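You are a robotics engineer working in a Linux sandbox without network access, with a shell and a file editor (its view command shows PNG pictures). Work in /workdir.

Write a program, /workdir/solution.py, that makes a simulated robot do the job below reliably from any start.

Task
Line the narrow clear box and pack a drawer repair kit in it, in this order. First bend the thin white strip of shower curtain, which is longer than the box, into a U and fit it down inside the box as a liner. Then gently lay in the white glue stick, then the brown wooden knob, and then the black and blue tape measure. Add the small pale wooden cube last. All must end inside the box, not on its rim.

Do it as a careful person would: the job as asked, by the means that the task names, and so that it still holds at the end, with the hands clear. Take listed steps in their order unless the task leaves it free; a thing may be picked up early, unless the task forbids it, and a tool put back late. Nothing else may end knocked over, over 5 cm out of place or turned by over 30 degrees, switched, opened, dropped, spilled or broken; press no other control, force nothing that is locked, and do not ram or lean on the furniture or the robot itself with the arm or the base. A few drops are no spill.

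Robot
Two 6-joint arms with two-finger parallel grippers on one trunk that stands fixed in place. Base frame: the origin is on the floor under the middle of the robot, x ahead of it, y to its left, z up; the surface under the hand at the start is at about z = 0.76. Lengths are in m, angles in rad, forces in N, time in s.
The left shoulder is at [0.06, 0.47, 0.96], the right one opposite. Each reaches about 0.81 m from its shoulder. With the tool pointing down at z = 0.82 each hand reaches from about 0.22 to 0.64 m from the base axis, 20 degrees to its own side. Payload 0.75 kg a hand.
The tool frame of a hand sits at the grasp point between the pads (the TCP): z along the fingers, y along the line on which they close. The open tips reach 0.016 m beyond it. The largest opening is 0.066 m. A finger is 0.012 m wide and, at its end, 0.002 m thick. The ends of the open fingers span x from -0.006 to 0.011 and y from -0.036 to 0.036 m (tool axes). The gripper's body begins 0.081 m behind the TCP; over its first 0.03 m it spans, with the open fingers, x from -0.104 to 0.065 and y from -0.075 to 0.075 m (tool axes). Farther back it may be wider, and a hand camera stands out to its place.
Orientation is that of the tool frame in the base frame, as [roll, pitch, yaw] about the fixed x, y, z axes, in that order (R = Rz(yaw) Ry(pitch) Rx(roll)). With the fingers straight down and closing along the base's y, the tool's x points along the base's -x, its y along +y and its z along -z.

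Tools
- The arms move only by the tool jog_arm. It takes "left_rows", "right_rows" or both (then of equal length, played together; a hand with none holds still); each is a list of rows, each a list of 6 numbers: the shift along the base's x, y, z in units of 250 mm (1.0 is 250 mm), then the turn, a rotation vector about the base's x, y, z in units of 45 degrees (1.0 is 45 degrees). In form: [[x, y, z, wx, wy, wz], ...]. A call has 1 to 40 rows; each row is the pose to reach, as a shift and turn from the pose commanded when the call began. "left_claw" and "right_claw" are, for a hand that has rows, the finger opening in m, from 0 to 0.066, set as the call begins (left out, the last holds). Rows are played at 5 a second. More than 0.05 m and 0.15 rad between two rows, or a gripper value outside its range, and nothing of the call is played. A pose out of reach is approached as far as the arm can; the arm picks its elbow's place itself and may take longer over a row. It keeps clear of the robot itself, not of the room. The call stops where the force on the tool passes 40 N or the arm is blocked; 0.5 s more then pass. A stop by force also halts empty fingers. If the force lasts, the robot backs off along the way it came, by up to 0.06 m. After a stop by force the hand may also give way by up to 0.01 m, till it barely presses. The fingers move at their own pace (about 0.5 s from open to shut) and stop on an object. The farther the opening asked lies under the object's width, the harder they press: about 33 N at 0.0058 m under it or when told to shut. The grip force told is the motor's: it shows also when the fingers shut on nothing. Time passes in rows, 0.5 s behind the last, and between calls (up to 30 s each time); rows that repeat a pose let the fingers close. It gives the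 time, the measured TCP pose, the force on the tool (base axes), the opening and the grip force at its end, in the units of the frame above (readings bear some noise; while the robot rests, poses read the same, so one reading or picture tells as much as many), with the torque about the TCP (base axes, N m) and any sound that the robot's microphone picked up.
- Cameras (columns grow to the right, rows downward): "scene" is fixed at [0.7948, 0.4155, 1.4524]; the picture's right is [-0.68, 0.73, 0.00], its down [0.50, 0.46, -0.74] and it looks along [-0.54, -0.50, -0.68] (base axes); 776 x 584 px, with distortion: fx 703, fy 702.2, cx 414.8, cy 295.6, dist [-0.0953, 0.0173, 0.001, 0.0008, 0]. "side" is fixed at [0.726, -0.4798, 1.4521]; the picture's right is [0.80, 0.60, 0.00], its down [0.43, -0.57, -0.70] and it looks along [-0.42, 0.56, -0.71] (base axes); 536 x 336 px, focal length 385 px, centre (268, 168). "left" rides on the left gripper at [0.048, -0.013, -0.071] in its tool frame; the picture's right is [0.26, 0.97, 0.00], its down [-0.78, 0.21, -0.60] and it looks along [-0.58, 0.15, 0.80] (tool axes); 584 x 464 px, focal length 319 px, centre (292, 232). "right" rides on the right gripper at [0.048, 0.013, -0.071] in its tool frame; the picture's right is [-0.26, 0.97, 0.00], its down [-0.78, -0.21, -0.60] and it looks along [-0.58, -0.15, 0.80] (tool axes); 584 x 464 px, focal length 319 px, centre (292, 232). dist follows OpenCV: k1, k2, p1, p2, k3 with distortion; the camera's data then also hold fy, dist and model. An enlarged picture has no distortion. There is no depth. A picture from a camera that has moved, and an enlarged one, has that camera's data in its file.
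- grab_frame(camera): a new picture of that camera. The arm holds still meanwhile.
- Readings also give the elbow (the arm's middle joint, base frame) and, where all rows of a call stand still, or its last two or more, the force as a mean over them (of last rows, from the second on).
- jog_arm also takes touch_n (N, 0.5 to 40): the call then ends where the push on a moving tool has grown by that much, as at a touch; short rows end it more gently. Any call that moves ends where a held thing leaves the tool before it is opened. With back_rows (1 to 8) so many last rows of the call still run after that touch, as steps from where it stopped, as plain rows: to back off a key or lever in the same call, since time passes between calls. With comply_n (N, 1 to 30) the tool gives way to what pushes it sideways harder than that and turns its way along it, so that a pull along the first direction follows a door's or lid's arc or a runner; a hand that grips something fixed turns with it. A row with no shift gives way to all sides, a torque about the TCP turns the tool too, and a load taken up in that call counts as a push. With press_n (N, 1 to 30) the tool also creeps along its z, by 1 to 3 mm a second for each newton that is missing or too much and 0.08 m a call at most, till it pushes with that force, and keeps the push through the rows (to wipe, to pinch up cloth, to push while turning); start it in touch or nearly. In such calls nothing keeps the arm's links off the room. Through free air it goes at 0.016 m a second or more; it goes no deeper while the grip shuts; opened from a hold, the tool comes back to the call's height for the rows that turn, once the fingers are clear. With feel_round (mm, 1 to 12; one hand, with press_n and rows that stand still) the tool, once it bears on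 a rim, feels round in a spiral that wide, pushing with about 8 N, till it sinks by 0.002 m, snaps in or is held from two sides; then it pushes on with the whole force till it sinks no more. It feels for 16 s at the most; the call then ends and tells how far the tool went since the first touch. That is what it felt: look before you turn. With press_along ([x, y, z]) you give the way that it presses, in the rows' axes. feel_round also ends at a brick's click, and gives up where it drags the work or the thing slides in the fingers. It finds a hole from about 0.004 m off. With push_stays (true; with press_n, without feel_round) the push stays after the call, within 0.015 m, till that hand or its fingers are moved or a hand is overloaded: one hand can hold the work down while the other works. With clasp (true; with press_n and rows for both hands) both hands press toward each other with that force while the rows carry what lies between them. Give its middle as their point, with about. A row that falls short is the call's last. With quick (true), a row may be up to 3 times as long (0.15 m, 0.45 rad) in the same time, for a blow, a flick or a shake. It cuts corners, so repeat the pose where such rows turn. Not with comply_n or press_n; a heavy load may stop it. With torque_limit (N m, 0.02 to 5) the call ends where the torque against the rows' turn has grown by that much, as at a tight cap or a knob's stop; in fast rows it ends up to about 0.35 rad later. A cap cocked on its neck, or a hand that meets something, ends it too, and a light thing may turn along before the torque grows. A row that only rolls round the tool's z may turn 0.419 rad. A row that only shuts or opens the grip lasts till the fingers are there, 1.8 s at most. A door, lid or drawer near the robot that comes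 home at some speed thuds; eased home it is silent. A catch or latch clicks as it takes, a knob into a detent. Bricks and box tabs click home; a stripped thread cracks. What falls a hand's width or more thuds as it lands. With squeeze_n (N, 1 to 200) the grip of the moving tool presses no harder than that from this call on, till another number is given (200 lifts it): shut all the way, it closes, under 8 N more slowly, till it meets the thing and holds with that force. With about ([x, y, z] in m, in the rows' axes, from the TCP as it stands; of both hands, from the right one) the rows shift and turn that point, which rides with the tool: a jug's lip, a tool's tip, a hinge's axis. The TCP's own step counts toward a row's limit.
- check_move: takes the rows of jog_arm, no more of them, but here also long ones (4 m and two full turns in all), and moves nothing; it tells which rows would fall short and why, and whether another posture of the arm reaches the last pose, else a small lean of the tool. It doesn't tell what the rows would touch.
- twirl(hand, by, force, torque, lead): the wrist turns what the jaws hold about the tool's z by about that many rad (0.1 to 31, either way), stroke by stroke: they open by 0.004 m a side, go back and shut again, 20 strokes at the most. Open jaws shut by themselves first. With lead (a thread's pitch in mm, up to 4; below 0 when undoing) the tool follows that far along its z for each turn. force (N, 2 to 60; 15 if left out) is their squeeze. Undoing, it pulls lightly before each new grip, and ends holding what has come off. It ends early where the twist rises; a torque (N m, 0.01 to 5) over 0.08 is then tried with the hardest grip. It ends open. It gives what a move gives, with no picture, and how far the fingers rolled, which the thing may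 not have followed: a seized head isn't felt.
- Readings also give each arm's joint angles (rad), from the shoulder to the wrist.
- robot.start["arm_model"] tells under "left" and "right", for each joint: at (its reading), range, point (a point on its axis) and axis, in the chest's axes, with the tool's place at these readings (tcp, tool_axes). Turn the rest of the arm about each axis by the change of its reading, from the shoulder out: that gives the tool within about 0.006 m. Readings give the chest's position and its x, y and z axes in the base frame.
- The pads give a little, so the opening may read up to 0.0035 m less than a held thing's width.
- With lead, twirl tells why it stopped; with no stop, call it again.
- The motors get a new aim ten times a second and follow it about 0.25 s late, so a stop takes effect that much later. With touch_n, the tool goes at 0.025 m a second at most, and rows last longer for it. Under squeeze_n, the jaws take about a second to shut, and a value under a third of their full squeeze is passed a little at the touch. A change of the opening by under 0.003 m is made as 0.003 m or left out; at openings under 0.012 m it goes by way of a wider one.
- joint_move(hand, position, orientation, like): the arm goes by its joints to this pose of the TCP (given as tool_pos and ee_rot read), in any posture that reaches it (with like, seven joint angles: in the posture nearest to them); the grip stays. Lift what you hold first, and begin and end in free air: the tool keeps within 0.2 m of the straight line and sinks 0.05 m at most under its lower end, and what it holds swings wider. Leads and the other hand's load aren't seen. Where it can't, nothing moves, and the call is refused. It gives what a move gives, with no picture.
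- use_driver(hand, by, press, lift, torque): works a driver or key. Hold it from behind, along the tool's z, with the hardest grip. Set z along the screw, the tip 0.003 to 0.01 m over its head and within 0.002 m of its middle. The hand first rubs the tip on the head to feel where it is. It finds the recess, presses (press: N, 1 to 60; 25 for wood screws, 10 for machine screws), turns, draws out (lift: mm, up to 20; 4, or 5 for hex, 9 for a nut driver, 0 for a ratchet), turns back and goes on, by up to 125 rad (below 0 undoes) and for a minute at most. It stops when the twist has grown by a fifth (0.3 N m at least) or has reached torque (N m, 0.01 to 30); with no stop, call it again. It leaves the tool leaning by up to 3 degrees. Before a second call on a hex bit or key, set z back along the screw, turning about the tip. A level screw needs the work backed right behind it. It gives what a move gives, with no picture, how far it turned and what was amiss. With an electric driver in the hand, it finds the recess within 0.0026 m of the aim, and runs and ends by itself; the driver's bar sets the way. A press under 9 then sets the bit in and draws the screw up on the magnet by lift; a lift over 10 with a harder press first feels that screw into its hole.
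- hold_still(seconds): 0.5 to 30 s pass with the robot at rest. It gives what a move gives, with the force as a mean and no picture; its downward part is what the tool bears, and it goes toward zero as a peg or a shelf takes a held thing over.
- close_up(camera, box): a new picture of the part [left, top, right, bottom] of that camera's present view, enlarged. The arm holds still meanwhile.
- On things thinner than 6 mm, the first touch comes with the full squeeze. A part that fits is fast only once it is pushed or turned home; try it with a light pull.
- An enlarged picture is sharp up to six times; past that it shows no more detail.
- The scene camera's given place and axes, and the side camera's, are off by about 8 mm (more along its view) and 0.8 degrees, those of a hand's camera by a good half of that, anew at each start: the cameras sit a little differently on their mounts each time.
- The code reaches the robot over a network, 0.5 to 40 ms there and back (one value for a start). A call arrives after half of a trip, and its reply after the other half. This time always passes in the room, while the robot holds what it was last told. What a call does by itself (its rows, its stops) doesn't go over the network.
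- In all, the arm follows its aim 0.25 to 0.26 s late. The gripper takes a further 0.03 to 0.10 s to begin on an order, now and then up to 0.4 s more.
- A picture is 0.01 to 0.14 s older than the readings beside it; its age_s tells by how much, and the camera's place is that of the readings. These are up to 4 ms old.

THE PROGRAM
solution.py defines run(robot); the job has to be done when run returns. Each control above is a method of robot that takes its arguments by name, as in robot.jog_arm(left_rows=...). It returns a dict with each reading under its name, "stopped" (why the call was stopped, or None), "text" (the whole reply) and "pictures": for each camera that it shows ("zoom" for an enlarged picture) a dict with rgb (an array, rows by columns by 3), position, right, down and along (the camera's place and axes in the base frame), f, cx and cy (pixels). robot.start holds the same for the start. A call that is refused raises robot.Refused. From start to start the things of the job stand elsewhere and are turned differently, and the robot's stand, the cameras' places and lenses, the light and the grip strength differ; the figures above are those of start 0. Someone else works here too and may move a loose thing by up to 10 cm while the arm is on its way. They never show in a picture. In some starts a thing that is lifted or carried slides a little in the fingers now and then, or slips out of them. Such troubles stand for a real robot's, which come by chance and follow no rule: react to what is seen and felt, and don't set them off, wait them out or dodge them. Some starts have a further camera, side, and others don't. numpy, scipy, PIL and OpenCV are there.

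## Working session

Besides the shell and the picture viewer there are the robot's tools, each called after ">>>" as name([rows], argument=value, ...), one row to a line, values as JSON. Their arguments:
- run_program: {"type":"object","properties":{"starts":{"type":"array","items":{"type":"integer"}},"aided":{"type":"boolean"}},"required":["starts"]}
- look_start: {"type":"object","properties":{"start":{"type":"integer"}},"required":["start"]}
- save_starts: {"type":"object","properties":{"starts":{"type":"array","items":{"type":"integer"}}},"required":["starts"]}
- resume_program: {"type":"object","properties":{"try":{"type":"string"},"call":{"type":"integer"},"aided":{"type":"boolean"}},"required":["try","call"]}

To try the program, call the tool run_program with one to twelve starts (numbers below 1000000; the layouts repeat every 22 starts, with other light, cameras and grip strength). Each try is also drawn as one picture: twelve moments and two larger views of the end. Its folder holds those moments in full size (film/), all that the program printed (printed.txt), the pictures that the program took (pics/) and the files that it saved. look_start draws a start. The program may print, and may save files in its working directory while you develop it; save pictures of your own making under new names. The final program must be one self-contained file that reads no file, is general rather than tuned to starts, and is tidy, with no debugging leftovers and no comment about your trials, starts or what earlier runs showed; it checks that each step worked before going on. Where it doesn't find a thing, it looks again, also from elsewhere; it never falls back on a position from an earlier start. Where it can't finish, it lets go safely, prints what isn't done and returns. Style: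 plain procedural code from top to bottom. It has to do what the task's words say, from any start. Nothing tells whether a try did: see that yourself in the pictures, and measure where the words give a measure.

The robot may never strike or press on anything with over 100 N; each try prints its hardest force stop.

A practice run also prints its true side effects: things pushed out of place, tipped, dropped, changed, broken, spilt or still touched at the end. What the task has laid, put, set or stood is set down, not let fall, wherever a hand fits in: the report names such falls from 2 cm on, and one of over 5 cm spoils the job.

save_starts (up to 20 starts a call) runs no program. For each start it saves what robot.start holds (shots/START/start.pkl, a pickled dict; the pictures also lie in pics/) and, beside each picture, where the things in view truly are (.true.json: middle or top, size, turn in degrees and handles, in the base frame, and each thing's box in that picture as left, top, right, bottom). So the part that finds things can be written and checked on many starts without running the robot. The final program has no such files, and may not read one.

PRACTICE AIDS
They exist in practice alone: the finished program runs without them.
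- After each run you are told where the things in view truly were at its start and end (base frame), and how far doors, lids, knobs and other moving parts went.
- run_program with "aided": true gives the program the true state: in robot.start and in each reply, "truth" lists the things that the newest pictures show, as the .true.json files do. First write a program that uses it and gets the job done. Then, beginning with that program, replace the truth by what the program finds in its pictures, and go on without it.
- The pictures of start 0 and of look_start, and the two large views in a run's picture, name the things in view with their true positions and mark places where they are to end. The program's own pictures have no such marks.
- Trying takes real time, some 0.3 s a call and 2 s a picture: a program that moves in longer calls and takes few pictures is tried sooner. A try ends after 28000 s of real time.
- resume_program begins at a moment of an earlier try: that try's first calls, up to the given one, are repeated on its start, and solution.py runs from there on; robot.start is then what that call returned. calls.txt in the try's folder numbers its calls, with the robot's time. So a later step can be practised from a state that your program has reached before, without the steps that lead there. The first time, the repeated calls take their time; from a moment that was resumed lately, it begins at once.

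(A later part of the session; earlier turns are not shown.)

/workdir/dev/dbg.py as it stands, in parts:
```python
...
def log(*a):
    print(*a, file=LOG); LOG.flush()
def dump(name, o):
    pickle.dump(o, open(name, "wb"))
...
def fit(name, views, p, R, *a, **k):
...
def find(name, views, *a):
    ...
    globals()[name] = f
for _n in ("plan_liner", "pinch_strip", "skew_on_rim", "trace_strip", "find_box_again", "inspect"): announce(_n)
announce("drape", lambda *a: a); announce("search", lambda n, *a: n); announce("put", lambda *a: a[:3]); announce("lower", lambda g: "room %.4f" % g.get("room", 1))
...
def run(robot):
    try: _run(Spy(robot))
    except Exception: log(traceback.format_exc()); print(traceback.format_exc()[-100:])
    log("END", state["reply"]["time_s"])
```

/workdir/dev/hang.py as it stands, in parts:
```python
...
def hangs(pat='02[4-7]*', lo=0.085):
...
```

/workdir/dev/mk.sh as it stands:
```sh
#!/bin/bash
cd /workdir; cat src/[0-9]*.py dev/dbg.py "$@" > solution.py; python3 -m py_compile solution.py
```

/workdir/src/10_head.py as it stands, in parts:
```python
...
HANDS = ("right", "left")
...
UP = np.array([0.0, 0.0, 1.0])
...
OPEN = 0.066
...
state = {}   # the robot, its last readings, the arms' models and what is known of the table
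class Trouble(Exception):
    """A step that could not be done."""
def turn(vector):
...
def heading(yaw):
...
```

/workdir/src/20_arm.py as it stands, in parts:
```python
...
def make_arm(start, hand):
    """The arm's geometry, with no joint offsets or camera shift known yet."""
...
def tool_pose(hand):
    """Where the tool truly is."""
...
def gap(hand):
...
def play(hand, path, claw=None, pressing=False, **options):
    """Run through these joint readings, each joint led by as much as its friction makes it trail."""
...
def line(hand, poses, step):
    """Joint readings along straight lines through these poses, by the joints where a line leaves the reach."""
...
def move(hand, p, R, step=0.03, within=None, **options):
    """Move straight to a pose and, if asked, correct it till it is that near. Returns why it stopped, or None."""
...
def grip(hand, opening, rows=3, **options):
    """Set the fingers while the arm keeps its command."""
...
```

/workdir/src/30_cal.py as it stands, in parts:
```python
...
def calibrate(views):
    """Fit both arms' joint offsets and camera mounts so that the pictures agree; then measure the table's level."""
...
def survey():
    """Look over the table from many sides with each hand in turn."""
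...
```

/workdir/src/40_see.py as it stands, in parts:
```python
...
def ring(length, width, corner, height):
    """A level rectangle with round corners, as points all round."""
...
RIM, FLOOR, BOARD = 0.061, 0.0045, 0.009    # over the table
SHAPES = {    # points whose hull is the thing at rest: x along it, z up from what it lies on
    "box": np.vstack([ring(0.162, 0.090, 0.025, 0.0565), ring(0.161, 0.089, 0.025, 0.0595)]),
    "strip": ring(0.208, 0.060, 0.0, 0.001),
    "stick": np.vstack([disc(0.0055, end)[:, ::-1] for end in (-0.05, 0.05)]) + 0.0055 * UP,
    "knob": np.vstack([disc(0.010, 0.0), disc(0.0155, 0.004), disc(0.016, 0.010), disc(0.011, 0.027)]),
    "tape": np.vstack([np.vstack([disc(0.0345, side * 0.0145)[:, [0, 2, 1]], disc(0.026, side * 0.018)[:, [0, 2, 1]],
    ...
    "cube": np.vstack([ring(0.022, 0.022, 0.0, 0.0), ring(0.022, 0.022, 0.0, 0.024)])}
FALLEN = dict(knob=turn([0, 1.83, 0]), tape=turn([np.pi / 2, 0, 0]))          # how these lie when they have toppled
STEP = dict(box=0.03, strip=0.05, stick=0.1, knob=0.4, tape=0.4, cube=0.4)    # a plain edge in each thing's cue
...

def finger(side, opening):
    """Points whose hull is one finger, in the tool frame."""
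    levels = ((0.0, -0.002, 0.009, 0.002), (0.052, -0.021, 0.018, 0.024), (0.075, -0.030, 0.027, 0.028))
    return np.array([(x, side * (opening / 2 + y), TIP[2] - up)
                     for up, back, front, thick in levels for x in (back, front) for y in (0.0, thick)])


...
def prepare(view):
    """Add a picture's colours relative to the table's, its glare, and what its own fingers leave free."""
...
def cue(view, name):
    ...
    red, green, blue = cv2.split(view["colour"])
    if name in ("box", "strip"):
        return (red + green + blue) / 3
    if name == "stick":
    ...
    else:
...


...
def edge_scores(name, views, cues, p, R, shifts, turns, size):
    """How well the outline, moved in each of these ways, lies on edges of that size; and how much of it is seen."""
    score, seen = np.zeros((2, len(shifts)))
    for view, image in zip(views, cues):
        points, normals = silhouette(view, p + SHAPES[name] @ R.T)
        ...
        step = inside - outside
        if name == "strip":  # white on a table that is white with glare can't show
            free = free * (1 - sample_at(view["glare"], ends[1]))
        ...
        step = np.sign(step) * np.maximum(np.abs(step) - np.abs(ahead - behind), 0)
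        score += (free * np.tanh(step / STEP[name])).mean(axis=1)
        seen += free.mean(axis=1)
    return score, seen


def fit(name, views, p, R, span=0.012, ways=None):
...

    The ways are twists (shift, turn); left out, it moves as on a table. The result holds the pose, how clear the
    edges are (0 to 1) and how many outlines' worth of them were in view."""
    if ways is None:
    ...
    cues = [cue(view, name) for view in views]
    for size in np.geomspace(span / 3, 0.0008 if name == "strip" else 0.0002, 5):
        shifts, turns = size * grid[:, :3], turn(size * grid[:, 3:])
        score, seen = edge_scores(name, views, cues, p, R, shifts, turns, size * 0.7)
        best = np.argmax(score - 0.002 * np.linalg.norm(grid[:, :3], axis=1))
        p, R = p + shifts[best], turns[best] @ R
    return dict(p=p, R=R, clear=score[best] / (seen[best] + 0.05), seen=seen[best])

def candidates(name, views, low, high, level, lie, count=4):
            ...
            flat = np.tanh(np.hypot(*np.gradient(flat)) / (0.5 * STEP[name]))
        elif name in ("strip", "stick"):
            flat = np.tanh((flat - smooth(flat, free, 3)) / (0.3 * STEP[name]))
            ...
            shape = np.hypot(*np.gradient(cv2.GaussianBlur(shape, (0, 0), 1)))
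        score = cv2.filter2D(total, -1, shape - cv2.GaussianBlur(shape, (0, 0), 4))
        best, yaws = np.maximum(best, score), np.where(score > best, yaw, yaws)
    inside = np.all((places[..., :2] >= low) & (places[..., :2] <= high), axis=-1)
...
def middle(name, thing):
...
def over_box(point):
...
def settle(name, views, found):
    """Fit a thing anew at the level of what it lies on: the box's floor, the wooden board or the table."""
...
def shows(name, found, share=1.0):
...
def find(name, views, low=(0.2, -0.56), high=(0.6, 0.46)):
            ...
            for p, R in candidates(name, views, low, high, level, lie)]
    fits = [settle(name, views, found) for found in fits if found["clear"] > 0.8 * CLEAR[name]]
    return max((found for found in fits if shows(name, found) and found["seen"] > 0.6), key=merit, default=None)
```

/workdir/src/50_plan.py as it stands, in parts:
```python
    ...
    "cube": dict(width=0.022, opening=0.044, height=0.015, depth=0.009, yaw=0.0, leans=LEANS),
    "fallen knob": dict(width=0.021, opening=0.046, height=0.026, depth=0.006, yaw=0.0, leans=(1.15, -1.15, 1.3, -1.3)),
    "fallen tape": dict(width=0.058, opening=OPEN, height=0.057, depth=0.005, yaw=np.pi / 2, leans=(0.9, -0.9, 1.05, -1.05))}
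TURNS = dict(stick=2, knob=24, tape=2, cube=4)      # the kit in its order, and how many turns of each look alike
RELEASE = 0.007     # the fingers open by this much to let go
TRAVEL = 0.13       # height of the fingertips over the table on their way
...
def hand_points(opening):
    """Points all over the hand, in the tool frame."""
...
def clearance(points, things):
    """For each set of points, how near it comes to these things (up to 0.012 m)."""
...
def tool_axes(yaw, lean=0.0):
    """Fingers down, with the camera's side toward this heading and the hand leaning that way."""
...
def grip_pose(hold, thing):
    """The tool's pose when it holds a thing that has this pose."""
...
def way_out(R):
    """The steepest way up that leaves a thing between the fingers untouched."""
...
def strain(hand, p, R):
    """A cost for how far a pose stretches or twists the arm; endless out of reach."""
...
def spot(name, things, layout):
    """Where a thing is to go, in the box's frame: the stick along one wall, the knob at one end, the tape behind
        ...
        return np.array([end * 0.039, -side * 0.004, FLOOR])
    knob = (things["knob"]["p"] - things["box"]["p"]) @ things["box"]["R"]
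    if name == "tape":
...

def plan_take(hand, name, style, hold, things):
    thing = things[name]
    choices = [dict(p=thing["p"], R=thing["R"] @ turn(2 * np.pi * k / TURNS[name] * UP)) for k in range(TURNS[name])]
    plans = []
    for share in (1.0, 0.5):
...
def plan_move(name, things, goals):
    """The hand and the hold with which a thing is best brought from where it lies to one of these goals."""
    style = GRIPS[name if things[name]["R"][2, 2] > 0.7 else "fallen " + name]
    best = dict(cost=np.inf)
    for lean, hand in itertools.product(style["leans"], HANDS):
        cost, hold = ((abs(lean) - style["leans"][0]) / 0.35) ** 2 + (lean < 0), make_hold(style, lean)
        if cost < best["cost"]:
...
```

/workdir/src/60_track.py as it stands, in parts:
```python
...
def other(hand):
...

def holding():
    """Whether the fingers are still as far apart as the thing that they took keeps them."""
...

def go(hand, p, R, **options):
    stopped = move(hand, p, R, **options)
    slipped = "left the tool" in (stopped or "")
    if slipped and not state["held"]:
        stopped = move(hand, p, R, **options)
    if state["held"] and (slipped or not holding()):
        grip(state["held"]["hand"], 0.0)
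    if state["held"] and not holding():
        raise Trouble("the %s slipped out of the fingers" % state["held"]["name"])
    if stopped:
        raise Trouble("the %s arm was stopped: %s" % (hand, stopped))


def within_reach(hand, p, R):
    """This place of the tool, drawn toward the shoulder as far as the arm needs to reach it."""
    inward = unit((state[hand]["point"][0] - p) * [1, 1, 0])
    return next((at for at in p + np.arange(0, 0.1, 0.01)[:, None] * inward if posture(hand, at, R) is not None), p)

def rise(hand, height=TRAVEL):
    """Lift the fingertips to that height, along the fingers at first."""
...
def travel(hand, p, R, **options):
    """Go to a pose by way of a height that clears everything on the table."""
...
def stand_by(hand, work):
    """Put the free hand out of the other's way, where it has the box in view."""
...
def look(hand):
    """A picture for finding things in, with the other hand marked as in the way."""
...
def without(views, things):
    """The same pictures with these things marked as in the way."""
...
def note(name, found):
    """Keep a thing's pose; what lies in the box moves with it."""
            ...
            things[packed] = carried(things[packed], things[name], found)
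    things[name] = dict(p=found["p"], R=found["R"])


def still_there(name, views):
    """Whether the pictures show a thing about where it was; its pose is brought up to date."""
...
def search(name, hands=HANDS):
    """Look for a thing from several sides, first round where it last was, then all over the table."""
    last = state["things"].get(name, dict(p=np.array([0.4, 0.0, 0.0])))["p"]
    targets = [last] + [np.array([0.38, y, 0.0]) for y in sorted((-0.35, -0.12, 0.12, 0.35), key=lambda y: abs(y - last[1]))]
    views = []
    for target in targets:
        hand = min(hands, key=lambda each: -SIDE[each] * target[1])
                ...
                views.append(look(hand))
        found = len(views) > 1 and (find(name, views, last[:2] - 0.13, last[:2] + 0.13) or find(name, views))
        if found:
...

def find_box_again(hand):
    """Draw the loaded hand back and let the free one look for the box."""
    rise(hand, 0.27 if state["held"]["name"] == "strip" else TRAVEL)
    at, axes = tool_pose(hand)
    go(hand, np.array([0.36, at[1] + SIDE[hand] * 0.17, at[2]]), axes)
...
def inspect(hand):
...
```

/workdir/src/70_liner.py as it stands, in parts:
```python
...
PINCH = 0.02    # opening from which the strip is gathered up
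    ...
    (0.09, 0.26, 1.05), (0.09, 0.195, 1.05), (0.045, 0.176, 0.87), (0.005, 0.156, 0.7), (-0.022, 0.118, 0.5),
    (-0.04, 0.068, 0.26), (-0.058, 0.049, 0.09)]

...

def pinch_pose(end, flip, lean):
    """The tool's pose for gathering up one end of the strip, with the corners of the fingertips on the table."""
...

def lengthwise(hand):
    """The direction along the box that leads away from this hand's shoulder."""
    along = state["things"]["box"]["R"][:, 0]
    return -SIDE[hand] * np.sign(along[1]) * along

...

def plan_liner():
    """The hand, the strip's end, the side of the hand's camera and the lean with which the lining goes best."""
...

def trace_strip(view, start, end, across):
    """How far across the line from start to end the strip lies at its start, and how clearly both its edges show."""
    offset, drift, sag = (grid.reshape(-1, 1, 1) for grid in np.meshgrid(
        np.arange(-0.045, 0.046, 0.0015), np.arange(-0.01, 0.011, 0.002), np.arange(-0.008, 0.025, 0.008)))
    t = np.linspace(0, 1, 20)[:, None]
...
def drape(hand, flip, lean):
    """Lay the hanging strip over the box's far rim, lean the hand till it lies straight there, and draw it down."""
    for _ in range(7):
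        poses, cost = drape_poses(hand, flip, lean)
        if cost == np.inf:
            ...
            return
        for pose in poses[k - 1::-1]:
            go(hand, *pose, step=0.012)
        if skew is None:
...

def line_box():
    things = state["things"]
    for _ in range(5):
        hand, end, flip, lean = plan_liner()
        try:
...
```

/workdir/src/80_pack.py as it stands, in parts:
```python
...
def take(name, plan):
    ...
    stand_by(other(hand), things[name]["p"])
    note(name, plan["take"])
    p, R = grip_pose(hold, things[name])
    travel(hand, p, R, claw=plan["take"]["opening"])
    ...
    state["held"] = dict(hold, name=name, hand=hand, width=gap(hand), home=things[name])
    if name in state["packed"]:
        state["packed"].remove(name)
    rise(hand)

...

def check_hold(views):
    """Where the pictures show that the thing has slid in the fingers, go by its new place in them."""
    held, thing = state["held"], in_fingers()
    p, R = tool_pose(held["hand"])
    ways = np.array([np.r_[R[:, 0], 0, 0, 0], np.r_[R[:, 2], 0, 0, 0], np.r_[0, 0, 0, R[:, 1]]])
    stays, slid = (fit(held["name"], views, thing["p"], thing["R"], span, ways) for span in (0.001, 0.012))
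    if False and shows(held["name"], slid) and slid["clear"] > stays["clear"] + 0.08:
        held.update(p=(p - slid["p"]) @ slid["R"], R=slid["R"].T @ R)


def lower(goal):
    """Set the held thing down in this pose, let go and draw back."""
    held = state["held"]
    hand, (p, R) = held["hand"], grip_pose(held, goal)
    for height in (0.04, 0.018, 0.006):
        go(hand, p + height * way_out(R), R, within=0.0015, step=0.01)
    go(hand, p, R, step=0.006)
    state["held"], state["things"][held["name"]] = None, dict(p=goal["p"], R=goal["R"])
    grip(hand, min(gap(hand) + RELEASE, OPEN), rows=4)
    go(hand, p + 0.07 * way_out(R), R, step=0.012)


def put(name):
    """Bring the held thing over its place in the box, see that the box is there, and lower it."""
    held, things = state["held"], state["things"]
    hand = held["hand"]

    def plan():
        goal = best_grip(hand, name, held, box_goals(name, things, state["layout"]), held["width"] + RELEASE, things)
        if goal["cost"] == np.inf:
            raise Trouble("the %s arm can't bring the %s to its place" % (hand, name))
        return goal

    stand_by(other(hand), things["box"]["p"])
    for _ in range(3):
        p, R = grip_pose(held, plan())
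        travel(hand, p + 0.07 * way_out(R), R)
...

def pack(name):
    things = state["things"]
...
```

View /tmp/m.png

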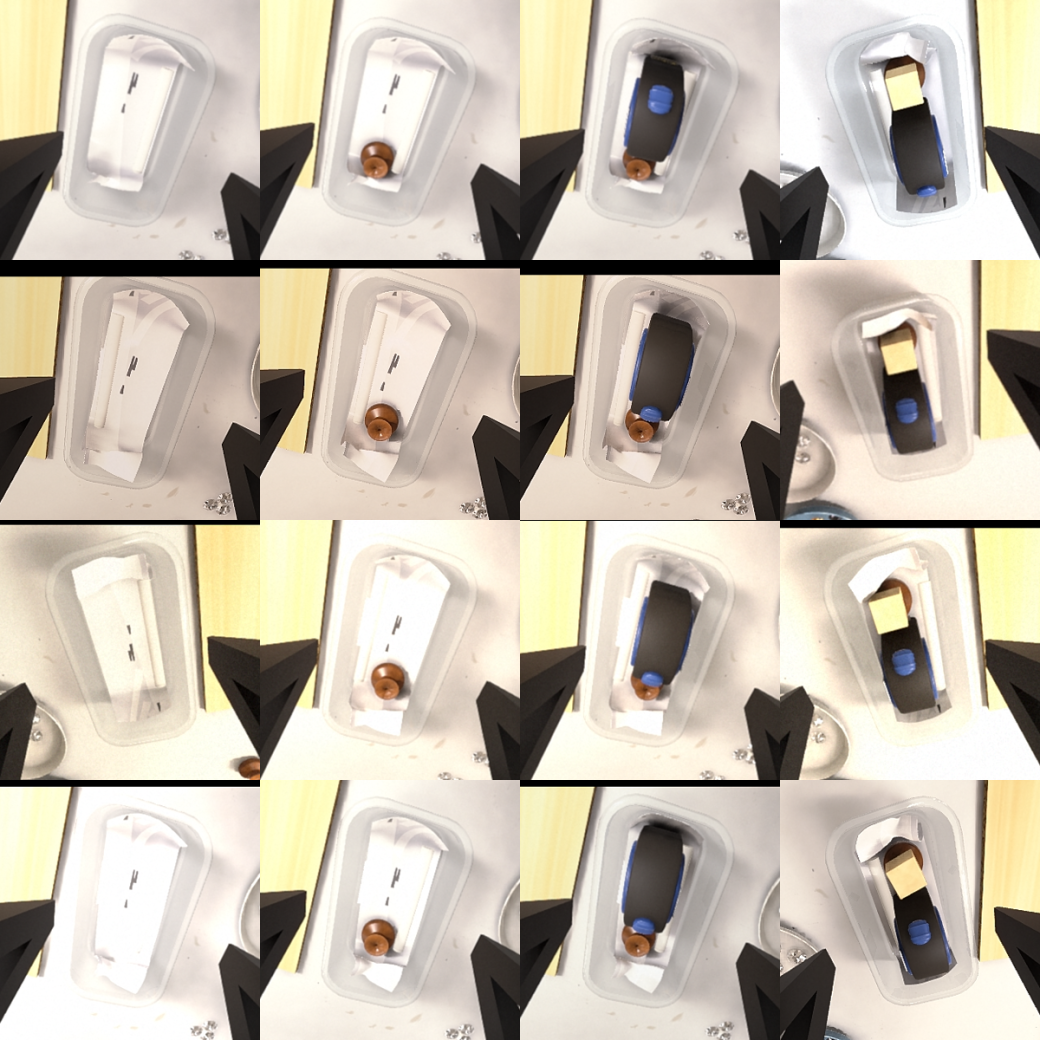

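```bash
cd /workdir; cp -r src dev/src_v3; cat > dev/sub.py <<'EOF'
def sub(path, a, b):
    path = "/workdir/" + path
    s = open(path).read(); assert s.count(a) == 1, (path, a, s.count(a)); open(path, "w").write(s.replace(a, b))
def between(path, a, b, new):
    path = "/workdir/" + path
    s = open(path).read(); i = s.index(a); j = s.index(b, i) if b else len(s); open(path, "w").write(s[:i] + new + s[j:])
EOF
cd dev; python3 - <<'EOF'
from sub import *
f="src/40_see.py"
sub(f,'''    "strip": ring(0.208, 0.060, 0.0, 0.001),
''','''    "strip": ring(0.208, 0.060, 0.0, 0.001),
    "folded strip": ring(0.08, 0.060, 0.0, 0.004),
''')
between(f,'FALLEN = dict','\n\n\ndef finger','''STRIPS = ("strip", "folded strip")
FALLEN = dict(knob=turn([0, 1.83, 0]), tape=turn([np.pi / 2, 0, 0]))      # how these lie when they have toppled
STEP = dict(zip(SHAPES, (0.03, 0.05, 0.05, 0.1, 0.4, 0.4, 0.4)))          # a plain edge in each thing's cue
CLEAR = dict(zip(SHAPES, (0.7, 0.5, 0.42, 0.58, 0.45, 0.45, 0.5)))        # share of the outline that has to show''')
sub(f,'''    if name in ("box", "strip"):
        return (red''','''    if name == "box" or name in STRIPS:
        return (red''')
sub(f,'''    """How well the outline, moved in each of these ways, lies on edges of that size; and how much of it is seen."""
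    score, seen = np.zeros((2, len(shifts)))
''','''    """How well the outline, moved in each of these ways, lies on edges of that size, and how much of it is seen;
    each for the thing's +x, +y, -x and -y side."""
    score, seen = np.zeros((2, len(shifts), 4))
''')
sub(f,'''        if name == "strip":  # white on a table that is white with glare can't show''','''        if name in STRIPS:   # white on a table that is white with glare can't show''')
sub(f,'''        score += (free * np.tanh(step / STEP[name])).mean(axis=1)
        seen += free.mean(axis=1)
''','''        local = ((points - p) @ R)[:, :2] / SHAPES[name][:, :2].max(axis=0)
        sides = np.eye(4)[np.c_[local, -local].argmax(axis=1)] / len(points)
        score += (free * np.tanh(step / STEP[name])) @ sides
        seen += free @ sides
''')
sub(f,'''The result holds the pose, how clear the
    edges are (0 to 1) and how many outlines' worth of them were in view."""''','''The result holds the pose, how clear the
    edges are (0 to 1) in all and on each side, and how many outlines' worth of them were in view."""''')
sub(f,'0.0008 if name == "strip" else 0.0002','{"strip": 0.0008, "folded strip": 0.002}.get(name, 0.0002)')
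sub(f,'best = np.argmax(score - 0.002','best = np.argmax(score.sum(axis=1) - 0.002')
sub(f,'''    return dict(p=p, R=R, clear=score[best] / (seen[best] + 0.05), seen=seen[best])''','''    score, seen = score[best], seen[best]
    return dict(p=p, R=R, clear=score.sum() / (seen.sum() + 0.05), sides=score / (seen + 0.03), seen=seen.sum())''')
sub(f,'''        elif name in ("strip", "stick"):''','''        elif name == "stick" or name in STRIPS:''')
sub(f,'''        score = cv2.filter2D(total, -1, shape - cv2.GaussianBlur(shape, (0, 0), 4))
''','''        shape -= cv2.GaussianBlur(shape, (0, 0), 4)
        across = np.tensordot(heading(yaw + np.pi / 2)[:2], np.indices(shape.shape) - reach, 1)
        score = np.minimum(*(cv2.filter2D(total, -1, shape * (side * across > 0)) for side in (-1, 1)))
''')
sub(f,'''    if name in ("box", "strip"):
        return found''','''    if name == "box" or name in STRIPS:
        return found''')
sub(f,'''    fits = [settle(name, views, found) for found in fits if found["clear"] > 0.8 * CLEAR[name]]
''','''    fits = [settle(name, views, found) for found in fits if found["clear"] > 0.8 * CLEAR[name]
            and (name not in STRIPS or found["sides"][1::2].min() > 0.6 * CLEAR[name])]
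''')

f="src/50_plan.py"
sub(f,'height=0.026, depth=0.006, yaw=0.0, leans=(1.15, -1.15, 1.3, -1.3)),','height=0.024, depth=0.006, yaw=0.0, leans=(-1.83, -1.6, -2.05)),')
between(f,'    knob = (things["knob"]["p"]','\n\n\ndef plan_take','''    knob = (things["knob"]["p"] - things["box"]["p"] + SHAPES["knob"] @ things["knob"]["R"].T) @ things["box"]["R"]
    if name == "tape":
        return np.array([-end * np.clip(0.058 - end * knob[:, 0].mean(), 0.016, 0.027), -side * 0.003, FLOOR])
    return np.r_[knob[:, :2].mean(axis=0), knob[:, 2].max()]


def fallen(name, things):
    return name in FALLEN and things[name]["R"][2, 2] < 0.7


def box_goals(name, things, layout):
    """The poses in which a thing may be let go in the box."""
    rolls = dict(stick=np.arange(-0.5, 0.51, 0.1), knob=(-0.24, -0.12, 0.0, 0.12, 0.24)).get(name, (0.0,))
    turns = 24 if name == "cube" else TURNS[name]
    lie = FALLEN[name] if name == "knob" and fallen(name, things) else np.eye(3)
    box, centre = things["box"], SHAPES[name].mean(axis=0)
    place = spot(name, things, layout) + (0.001 - ((SHAPES[name] - centre) @ lie[2]).min()) * UP
    choices = []
    for yaw, roll in itertools.product(np.arange(turns) * 2 * np.pi / turns, rolls):
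        R = box["R"] @ turn(yaw * UP) @ turn([roll, 0, 0]) @ lie
        choices.append(dict(p=box["p"] + box["R"] @ place - R @ centre, R=R,
                            cost=(roll / (0.5 if name == "stick" else 0.14)) ** 2))
    return choices


def table_goals(name, things):
    """The poses in which a toppled thing may be stood up again where it lies."""
    floor = (things[name]["p"] + SHAPES[name] @ things[name]["R"].T)[:, 2].min()
    place = np.r_[middle(name, things[name])[:2], floor + 0.002]
    return [dict(p=place, R=turn(yaw * UP)) for yaw in np.arange(16) * np.pi / 8]''')
sub(f,'''GRIPS[name if things[name]["R"][2, 2] > 0.7 else "fallen " + name]''','''GRIPS["fallen " + name if fallen(name, things) else name]''')
sub(f,'''((abs(lean) - style["leans"][0]) / 0.35)''','''((abs(lean) - abs(style["leans"][0])) / 0.35)''')

f="src/60_track.py"
between(f,'def holding():','\n\n\ndef within_reach','''def go(hand, p, R, **options):
    """Move, and see that nothing stopped the arm and that what is held is still in the fingers."""
    stopped, held = move(hand, p, R, **options) or "", state["held"]
    if held and ("left the tool" in stopped or gap(held["hand"]) < 0.75 * held["width"]):
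        state["held"], state["things"][held["name"]] = None, dict(held["home"], p=tool_pose(held["hand"])[0])
        grip(held["hand"], held["width"] + 0.02)
        raise Trouble("the %s slipped out of the fingers" % held["name"])
    if "left the tool" in stopped:
        stopped = move(hand, p, R, **options)
    if stopped:
        raise Trouble("the %s arm was stopped: %s" % (hand, stopped))''')
sub(f,'''    things[name] = dict(p=found["p"], R=found["R"])
''','''    things[name] = found
''')
between(f,'        found = len(views) > 1 and','\n\n\ndef find_box_again','''        for kind in kinds if len(views) > 1 else ():
            found = find(kind, views, last[:2] - 0.13, last[:2] + 0.13) or find(kind, views)
            if found:
                note(kind, found)
                return kind
    raise Trouble("the %s is not to be seen" % name)''')
sub(f,'''first round where it last was, then all over the table."""
''','''first round where it last was, then all over the table.

    Returns the shape in which it was found."""
    kinds = STRIPS if name in STRIPS else (name,)
''')
sub(f,'''0.27 if state["held"]["name"] == "strip" else TRAVEL''','''0.27 if state["held"]["name"] in STRIPS else TRAVEL''')

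f="src/70_liner.py"
sub(f,'(-0.058, 0.049, 0.09)]','(-0.057, 0.055, 0.09)]')
between(f,'def pinch_pose','\n\n\ndef lengthwise','''def pinch_pose(name, strip, end, flip, lean):
    """The tool's pose for gathering up one end of the strip, with the corners of the fingertips on the table."""
    along = end * strip["R"][:, 0]
    R = tool_axes(np.arctan2(along[1], along[0]) + flip * np.pi / 2, lean)
    tips = strip["p"] - along * (SHAPES[name][:, 0].max() - 0.012 - PINCH / 2) + 0.005 * abs(np.sin(lean)) * UP
    return at_tips(tips + FLOOR * over_box(tips) * UP, R)


def hang_pose(name, strip, end, flip, lean):
    p, R = pinch_pose(name, strip, end, flip, lean)
    return p + 0.26 * UP + 0.08 * (name == "strip") * end * strip["R"][:, 0], R''')
between(f,'def plan_liner','\n\n\ndef trace_strip','''def plan_liner(name, missed):
    """The hand, the strip's end, the side of the hand's camera and the lean with which the lining goes best."""
    best, plan, strip, shell = np.inf, None, state["things"][name], hand_points(PINCH)
    for hand, end, flip, lean in itertools.product(HANDS, (1, -1), (1, -1), (0.35, 0.5, 0.25, -0.35)):
        p, R = pinch_pose(name, strip, end, flip, lean)
        room = clearance(p + shell @ R.T, state["things"])
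        cost = ((abs(lean) - 0.35) / 0.05) ** 2 + (max(0.0, 0.008 - room) / 0.002) ** 2 + strain(hand, p, R) + 3 * (lean < 0)
        cost += 20 * sum(np.linalg.norm(p - each) < 0.025 for each in missed)
        if name == "strip":
            cost += 30 * (p[0] > strip["p"][0])      # the near end lies flat and gathers best
        else:
            cost += 40 * (1 - strip["sides"][1 + end])
        if cost < best and room > 0:
            cost += strain(hand, *hang_pose(name, strip, end, flip, lean)) / 3
            cost += min(drape_poses(hand, flip, 0.4 * lean)[1], 100.0)
            if cost < best:
                best, plan = cost, (hand, end, flip, lean)
    if plan is None:
        raise Trouble("no arm reaches an end of the strip")
    return plan


def pinch_strip(name, hand, end, flip, lean):
    """Gather up the strip's end and lift it till it hangs."""
    things = state["things"]
    stand_by(other(hand), things[name]["p"])
    p, R = pinch_pose(name, things[name], end, flip, lean)
    travel(hand, p, R, claw=PINCH)
    go(hand, p + 0.04 * UP, R, within=0.003)
    if name == "strip" and not still_there(name, [look(hand), look(other(hand))]):
        raise Trouble("the strip is not where it was")
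    p, R = pinch_pose(name, things[name], end, flip, lean)
    go(hand, p + 0.015 * UP, R, within=0.0015, step=0.015)
    go(hand, p - 0.007 * UP, R, step=0.005, pressing=True)
    grip(hand, 0.0, rows=6)
    top = hang_pose(name, things[name], end, flip, lean)[0]
    go(hand, p + 0.1 * (top - p), R, step=0.01)
    if gap(hand) < 0.0008:
        grip(hand, PINCH)
        raise Trouble("the fingers did not get a fold of the strip")
    state["held"] = dict(name=name, hand=hand, width=0.0004, home=things[name], flip=flip, lean=lean)
    go(hand, top, R, step=0.02)


def spread_strip():
    """Draw the held strip out flat on a free part of the table, and let it go."""
    held, things, home = state["held"], state["things"], state["spread"]
    hand, end = held["hand"], np.sign(home["R"][0, 0])
    area = np.mgrid[-0.11:0.111:0.01, -0.05:0.051:0.01, 0.01:0.02].reshape(3, -1).T @ home["R"].T
    for shift, lean in itertools.product(np.arange(0, 0.7, 0.02), (held["lean"], 0.6, -0.35)):
        place = dict(home, p=home["p"] + [0, shift, 0])
        p, R = pinch_pose("strip", place, end, held["flip"], lean)
        poses = [(p + back * end * home["R"][:, 0] + height * UP, R)
                 for back, height in ((0.14, 0.25), (0.14, 0.17), (0.06, 0.08), (0.0, 0.012))]
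        if clearance(place["p"] + area, things) > 0.005 and all(strain(hand, *pose) < np.inf for pose in poses):
            break
    else:
        raise Trouble("there is no room to lay the strip down")
    stand_by(other(hand), place["p"])
    rise(hand, 0.25)
    for pose in poses:
        go(hand, *pose, step=0.015)
    state["held"], things[held["name"]] = None, place
    grip(hand, PINCH)''')
sub(f,'    for _ in range(7):\n        poses, cost','    for _ in range(5):\n        poses, cost')
sub(f,'''        for pose in poses[k - 1::-1]:
''','''        for pose in poses[k - 1::-1]:
''')
between(f,'def line_box',None,'''def check_liner(hand):
    """See that the strip runs along the middle of the box's floor."""
    view, away = inspect(hand)[0], lengthwise(hand)
    floor = state["things"]["box"]["p"] + FLOOR * UP
    offset, clear = trace_strip(view, floor + 0.055 * away, floor - 0.015 * away, np.cross(UP, away))
    if abs(offset) > 0.012 or clear < 0.55:
        raise Trouble("the strip does not lie along the box's floor")


def line_box():
    things, name, missed = state["things"], "strip", []
    state["spread"] = things[name]
    for _ in range(8):
        try:
            hand, end, flip, lean = plan_liner(name, missed)
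            missed.append(pinch_pose(name, things[name], end, flip, lean)[0])
            pinch_strip(name, hand, end, flip, lean)
            if name == "strip":
                stand_by(other(hand), things["box"]["p"])
                drape(hand, flip, 0.4 * lean)
                state["held"], things[name] = None, things["box"]
                grip(hand, 0.012, rows=4)
                at, axes = tool_pose(hand)
                go(hand, at + 0.04 * UP, axes, step=0.008)
                return check_liner(hand)
        except Trouble as trouble:
            print("Lining the box:", trouble)
        if state["held"]:
            try:
                spread_strip()
            except Trouble as trouble:
                if state["held"]:
                    raise
                print("Laying the strip down:", trouble)
        name = search(name)
    raise Trouble("the strip could not be laid in")
''')

f="src/80_pack.py"
sub(f,'''    note(name, plan["take"])
''','''    note(name, plan["take"])
''')
sub(f,'''    if name in state["packed"]:
        state["packed"].remove(name)
''','')
between(f,'def check_hold','\n\n\ndef put','''def check_hold(views):
    """Where the pictures show that the thing has slid down in the fingers, go by its new place in them."""
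    held, thing, ways = state["held"], in_fingers(), np.eye(6)[:3]
    stays = fit(held["name"], views, thing["p"], thing["R"], 0.003, ways)
    slid = fit(held["name"], views, thing["p"] - 0.012 * UP, thing["R"], 0.012, ways * [0.25, 0.25, 1, 1, 1, 1])
    drop = thing["p"][2] - slid["p"][2]
    if shows(held["name"], slid) and drop > 0.004 and slid["clear"] > stays["clear"] - 0.01:
        held["p"] = held["p"] + drop * UP @ thing["R"]


def lower(goal):
    """Let the held thing down toward this pose till something bears it, let go and draw back."""
    held = state["held"]
    hand, (p, R) = held["hand"], grip_pose(held, goal)
    for height in (0.04, 0.027, 0.016, 0.007, 0.0):
        go(hand, p + height * way_out(R), R, step=0.008, pressing=True)
        left = (tool_pose(hand)[0] - p) @ way_out(R)
        if left > height + 0.005:
            go(hand, *tool_pose(hand))
            break
        if height:
            go(hand, p + height * way_out(R), R, within=0.0015)
    if left > 0.03:
        raise Trouble("something is in the %s's way" % held["name"])
    state["held"], state["things"][held["name"]] = None, goal
    grip(hand, min(gap(hand) + RELEASE, OPEN), rows=4)
    go(hand, p + 0.075 * way_out(R), R, step=0.012)


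def set_down(goal):
    """Stand the held thing on the table in this pose."""
    hand, (p, R) = state["held"]["hand"], grip_pose(state["held"], goal)
    stand_by(other(hand), p)
    travel(hand, p, R)
    go(hand, p + 0.05 * way_out(R), R, within=0.003, step=0.015)
    lower(goal)''')
between(f,'def pack(',None,'''def in_box(name):
    return over_box(middle(name, state["things"][name]))


def check_packed(name, hand):
    """See that a thing that was let go in the box is in it."""
    things, views = state["things"], inspect(hand)
    if name == "stick":     # it hardly shows on the liner, but it would anywhere else
        box = things["box"]["p"][:2]
        astray = find(name, views, box - 0.12, box + 0.12)
        if astray and not over_box(middle(name, astray)):
            search(name)
    elif not still_there(name, views):
        try:
            search(name)
        except Trouble:
            print("The %s was let go in the box and is not on the table, but it does not show clearly." % name)
    if not in_box(name):
        raise Trouble("the %s is not in the box" % name)


def pack(name):
    things = state["things"]
    for _ in range(7):
        try:
            plan = plan_move(name, things, box_goals(name, things, state["layout"]))
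            if in_box(name) and (name != "knob" or plan["cost"] == np.inf):
                return state["packed"].append(name)
            if name == "tape" and fallen(name, things):
                plan = plan_move(name, things, table_goals(name, things))
            if plan["cost"] == np.inf:
                raise Trouble("no arm can bring the %s into the box" % name)
            take(name, plan)
            if name == "tape" and fallen(name, things):
                set_down(plan["put"])
            else:
                put(name)
                check_packed(name, plan["hand"])
                return state["packed"].append(name)
        except Trouble as trouble:
            print("Packing the %s:" % name, trouble)
        if state["held"]:
            set_down(state["held"]["home"])
        search(name)
    raise Trouble("the %s could not be packed" % name)


# ---------------------------------------------------------------- the job

def look_over_table():
    """Calibrate the arms and find the box, the strip and the kit."""
    views = survey()
    if not calibrate(views):
        views += survey()
        if not calibrate(views):
            raise Trouble("the arms could not be calibrated")
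    views = [prepare(view) for view in views]
    for name in ("box", "strip", *TURNS):
        found = find(name, views)
        if found:
            note(name, found)
    for name in ("box", "strip", *TURNS):
        if name not in state["things"] and search(name) != name:
            raise Trouble("the strip does not lie open")


def let_go():
    """Put down what is held, if that can be done, and take both hands away open."""
    steps = [lambda: spread_strip() if state["held"]["name"] in STRIPS else set_down(state["held"]["home"])] * bool(state["held"])
    for step in steps + [lambda hand=hand: (grip(hand, OPEN), rise(hand)) for hand in HANDS]:
        try:
            step()
        except (Trouble, state["robot"].Refused) as trouble:
            print("Letting go:", trouble)
        state["held"] = None


def run(robot):
    state.update(robot=robot, reply=robot.start, things={}, packed=[], held=None)
    for hand in HANDS:
        state[hand] = make_arm(robot.start, hand)
    to_do = ["liner", *TURNS]
    try:
        look_over_table()
        line_box()
        to_do.remove("liner")
        state["layout"] = min(itertools.product((1, -1), repeat=2), key=packing_cost)
        for name in TURNS:
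            pack(name)
            to_do.remove(name)
        for hand in HANDS:
            stand_by(hand, state["things"]["box"]["p"])
        print("The box is lined and packed.")
    except (Trouble, robot.Refused) as trouble:
        let_go()
        print("Stopped, as %s. Not in the box: %s." % (trouble, ", ".join(to_do) or "nothing"))
''')
f="dev/dbg.py"
sub(f,'def dump(name, o):','def print(*a, _p=print, **k):\n    if "file" in k: return _p(*a, **k)\n    log("TROUBLE" if "packed." not in str(a[0]) else "OK", *a)\ndef dump(name, o):')
sub(f,'print(traceback.format_exc()[-100:])','raise')
sub(f,'for _n in ("plan_liner",','for _n in ("spread_strip", "set_down", "plan_liner",')
EOF
grep -n 'things\[name\] = in_fingers' /workdir/src/80_pack.py; cat t8.py; ./mk.sh
```

```text
90:        things[name] = in_fingers()
from t2 import *
for d in sorted(glob.glob('/workdir/runs/'+sys.argv[1]))[int(sys.argv[2])::2]:
    views=setup(d); s,T=truth_of('start%d'%(int(d.split('start')[1])%22)); o='%3d'%int(d.split('start')[1]); t0=time.time(); state['things']={}; state['packed']=[]
    for n in NAMES:
        f=find(n,views); t=T[NAMES[n]]
        if f: note(n,f); o+=' | %s %s z%.0f %s%.2f'%(n[:4],((f['p']-t['centre'])[:2]*1e3).round(0).astype(int),(f['p'][2]-state['table'])*1e3,'FALLEN ' if f['R'][2,2]<.9 else '',f['clear'])
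        else: o+=' | %s NONE'%n
    print(o,'t%.0f'%(time.time()-t0),plan_liner(),flush=True)
```

```bash
cd /workdir/dev; python3 - <<'EOF'
from sub import *
sub("src/50_plan.py",'''        R = box["R"] @ turn(yaw * UP) @ turn([roll, 0, 0]) @ lie
        choices.append(dict(p=box["p"] + box["R"] @ place - R @ centre, R=R,
                            cost=(roll / (0.5 if name == "stick" else 0.14)) ** 2))
''','''        pose, rest = (dict(p=box["p"] + box["R"] @ place - R @ centre, R=R)
                      for R in (box["R"] @ turn(yaw * UP) @ turn([each, 0, 0]) @ lie for each in (roll, 0.0)))
        choices.append(dict(pose, rest=rest, cost=(roll / (0.5 if name == "stick" else 0.14)) ** 2))
''')
sub("src/80_pack.py",'held["name"]] = None, goal\n','held["name"]] = None, goal.get("rest", goal)\n')
sub("src/70_liner.py",'p + 0.1 * (top - p)','p + 0.18 * (top - p)')
sub("dev/t8.py","    print(o,'t%.0f'%(time.time()-t0),plan_liner(),flush=True)","""    f=find('folded strip',views); g=find('folded strip',without(views,{'strip':state['things']['strip']}))
    print(o,'t%.0f'%(time.time()-t0),plan_liner('strip',[]),'%.2f'%f['clear'] if f else None,g and (g['p'].round(2),g['sides'].round(2)),flush=True)""")
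sub("dev/t8.py","""' | %s %s z%.0f %s%.2f'%(n[:4],((f['p']-t['centre'])[:2]*1e3).round(0).astype(int),""","""'|%s %.0f z%.0f %s%.2f'%(n[:3],np.linalg.norm(f['p'][:2]-t['centre'][:2])*1e3,""")
EOF
export OMP_NUM_THREADS=1; (python3 t8.py '030*' 0 > /tmp/a.txt 2>&1 &  python3 t8.py '030*' 1 > /tmp/b.txt 2>&1; wait); cat /tmp/a.txt /tmp/b.txt
```

```text
 13|box 7 z0 0.95|str 8 z0 0.84|sti 7 z9 0.86|kno 7 z0 0.90|tap 6 z0 0.71|cub 7 z0 0.83 t18 ('right', 1, 1, 0.35) 0.64 (array([0.3 , 0.01, 0.76]), array([0.02, 0.8 , 0.  , 0.97]))
 19|box 1 z0 0.96|str 0 z0 0.71|sti 1 z9 0.81|kno 2 z0 0.83|tap 2 z0 0.75|cub 1 z0 0.87 t17 ('right', 1, 1, 0.35) 0.54 (array([0.3 , 0.01, 0.76]), array([0.03, 0.66, 0.  , 0.93]))
 26|box 4 z0 0.94|str 3 z0 0.77|sti 2 z9 0.89|kno 5 z0 0.89|tap 5 z0 0.71|cub 4 z0 0.86 t16 ('right', 1, 1, 0.35) 0.51 None
 28|box 7 z0 0.98|str 7 z0 0.84|sti 6 z9 0.79|kno 5 z0 0.86|tap 6 z0 0.69|cub 8 z0 0.87 t17 ('right', 1, 1, 0.35) 0.61 None
 30|box 8 z0 0.97|str 9 z0 0.77|sti 6 z9 0.77|kno 6 z0 0.88|tap 8 z0 0.79|cub 9 z0 0.84 t18 ('right', 1, 1, 0.35) 0.64 (array([0.3 , 0.  , 0.76]), array([ 0.02,  0.57, -0.  ,  0.83]))
 35|box 6 z0 0.97|str 6 z0 0.75|sti 6 z9 0.81|kno 6 z0 0.90|tap 6 z0 0.70|cub 5 z0 0.82 t17 ('right', 1, 1, 0.35) 0.57 (array([0.3 , 0.01, 0.76]), array([0.04, 0.66, 0.  , 0.9 ]))
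 17|box 3 z0 0.92|str 4 z0 0.62|sti 4 z9 0.78|kno 4 z0 0.85|tap 4 z0 0.65|cub 3 z0 0.78 t18 ('right', 1, 1, 0.35) 0.56 (array([0.3 , 0.01, 0.76]), array([0.04, 0.68, 0.  , 0.99]))
 22|box 4 z0 0.97|str 5 z0 0.81|sti 3 z9 0.83|kno 5 z0 0.90|tap 4 z0 0.69|cub 6 z0 0.85 t17 ('right', 1, 1, 0.35) 0.69 (array([0.3 , 0.  , 0.76]), array([ 0.02,  0.62, -0.  ,  0.98]))
 27|box 4 z0 0.94|str 5 z0 0.91|sti 3 z9 0.83|kno 1 z0 0.79|tap 4 z0 0.73|cub 7 z0 0.86 t17 ('right', 1, 1, 0.35) 0.66 (array([ 0.31, -0.01,  0.76]), array([-0.  ,  0.72,  0.02,  0.99]))
 29|box 4 z0 0.94|str 3 z0 0.72|sti 3 z9 0.79|kno 4 z0 0.84|tap 4 z0 0.68|cub 2 z0 0.84 t16 ('right', 1, 1, 0.35) 0.52 (array([0.3 , 0.01, 0.76]), array([0.03, 0.62, 0.  , 0.91]))
 33|box 3 z0 0.95|str 2 z0 0.78|sti 3 z9 0.72|kno 4 z0 0.86|tap 4 z0 0.74|cub 1 z0 0.84 t17 ('right', 1, 1, 0.35) 0.58 (array([ 0.3 , -0.01,  0.76]), array([-0.  ,  0.68,  0.07,  0.98]))
 36|box 2 z0 0.95|str 2 z0 0.79|sti 2 z9 0.81|kno 2 z0 0.88|tap 2 z0 0.77|cub 1 z0 0.84 t17 ('right', 1, 1, 0.35) 0.63 (array([0.3 , 0.04, 0.76]), array([-0.  ,  0.66,  0.05,  0.82]))
```

```bash
cd /workdir/dev; python3 - <<'EOF'
from sub import *
sub("src/40_see.py",'''    fits = [settle(name, views, found) for found in fits if found["clear"] > 0.8 * CLEAR[name]
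            and (name not in STRIPS or found["sides"][1::2].min() > 0.6 * CLEAR[name])]
''','''    if name in STRIPS:      # both edges and an end have to show, as other straight edges are plainer
        fits = [found for found in fits if min(*found["sides"][1::2], found["sides"][::2].max()) > 0.25]
    fits = [settle(name, views, found) for found in fits if found["clear"] > 0.8 * CLEAR[name]]
''')
sub("src/70_liner.py",'''            pinch_strip(name, hand, end, flip, lean)
''','''            pinch_strip(name, hand, end, flip, lean)
''')
EOF
cat > e21.py <<'EOF'

import re
S = int(re.findall(r"start(\d+)", os.getcwd())[-1])
def main(robot):
    global drape
    state.update(robot=robot, reply=robot.start, things={}, packed=[], held=None)
    for hand in HANDS: state[hand] = make_arm(robot.start, hand)
    look_over_table()
    d0, done = drape, []
    def drape(hand, flip, lean):
        if done: return d0(hand, flip, lean)
        done.append(1); V = S % 6; log("VARIANT", V)
        poses = drape_poses(hand, flip, lean)[0]
        path = line(hand, poses[:1], 0.02)
        if V < 5:
            n = int(len(path) * (0.0, 0.25, 0.5, 0.75, 0.95)[V])
            if n: play(hand, path[:n])
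            play(hand, path[n:n + 4], claw=0.01)
        else:
            for k, pose in enumerate(poses[:4]): go(hand, *pose, step=0.009 if k else 0.02)
            grip(hand, 0.01)
        grip(hand, 0.0); go(hand, *tool_pose(hand))
    line_box()
    CUR[0] = "after"
    robot.hold_still(seconds=10); look("right")
_run = main
EOF
./mk.sh dev/e21.py
```

```text
(no output)
```

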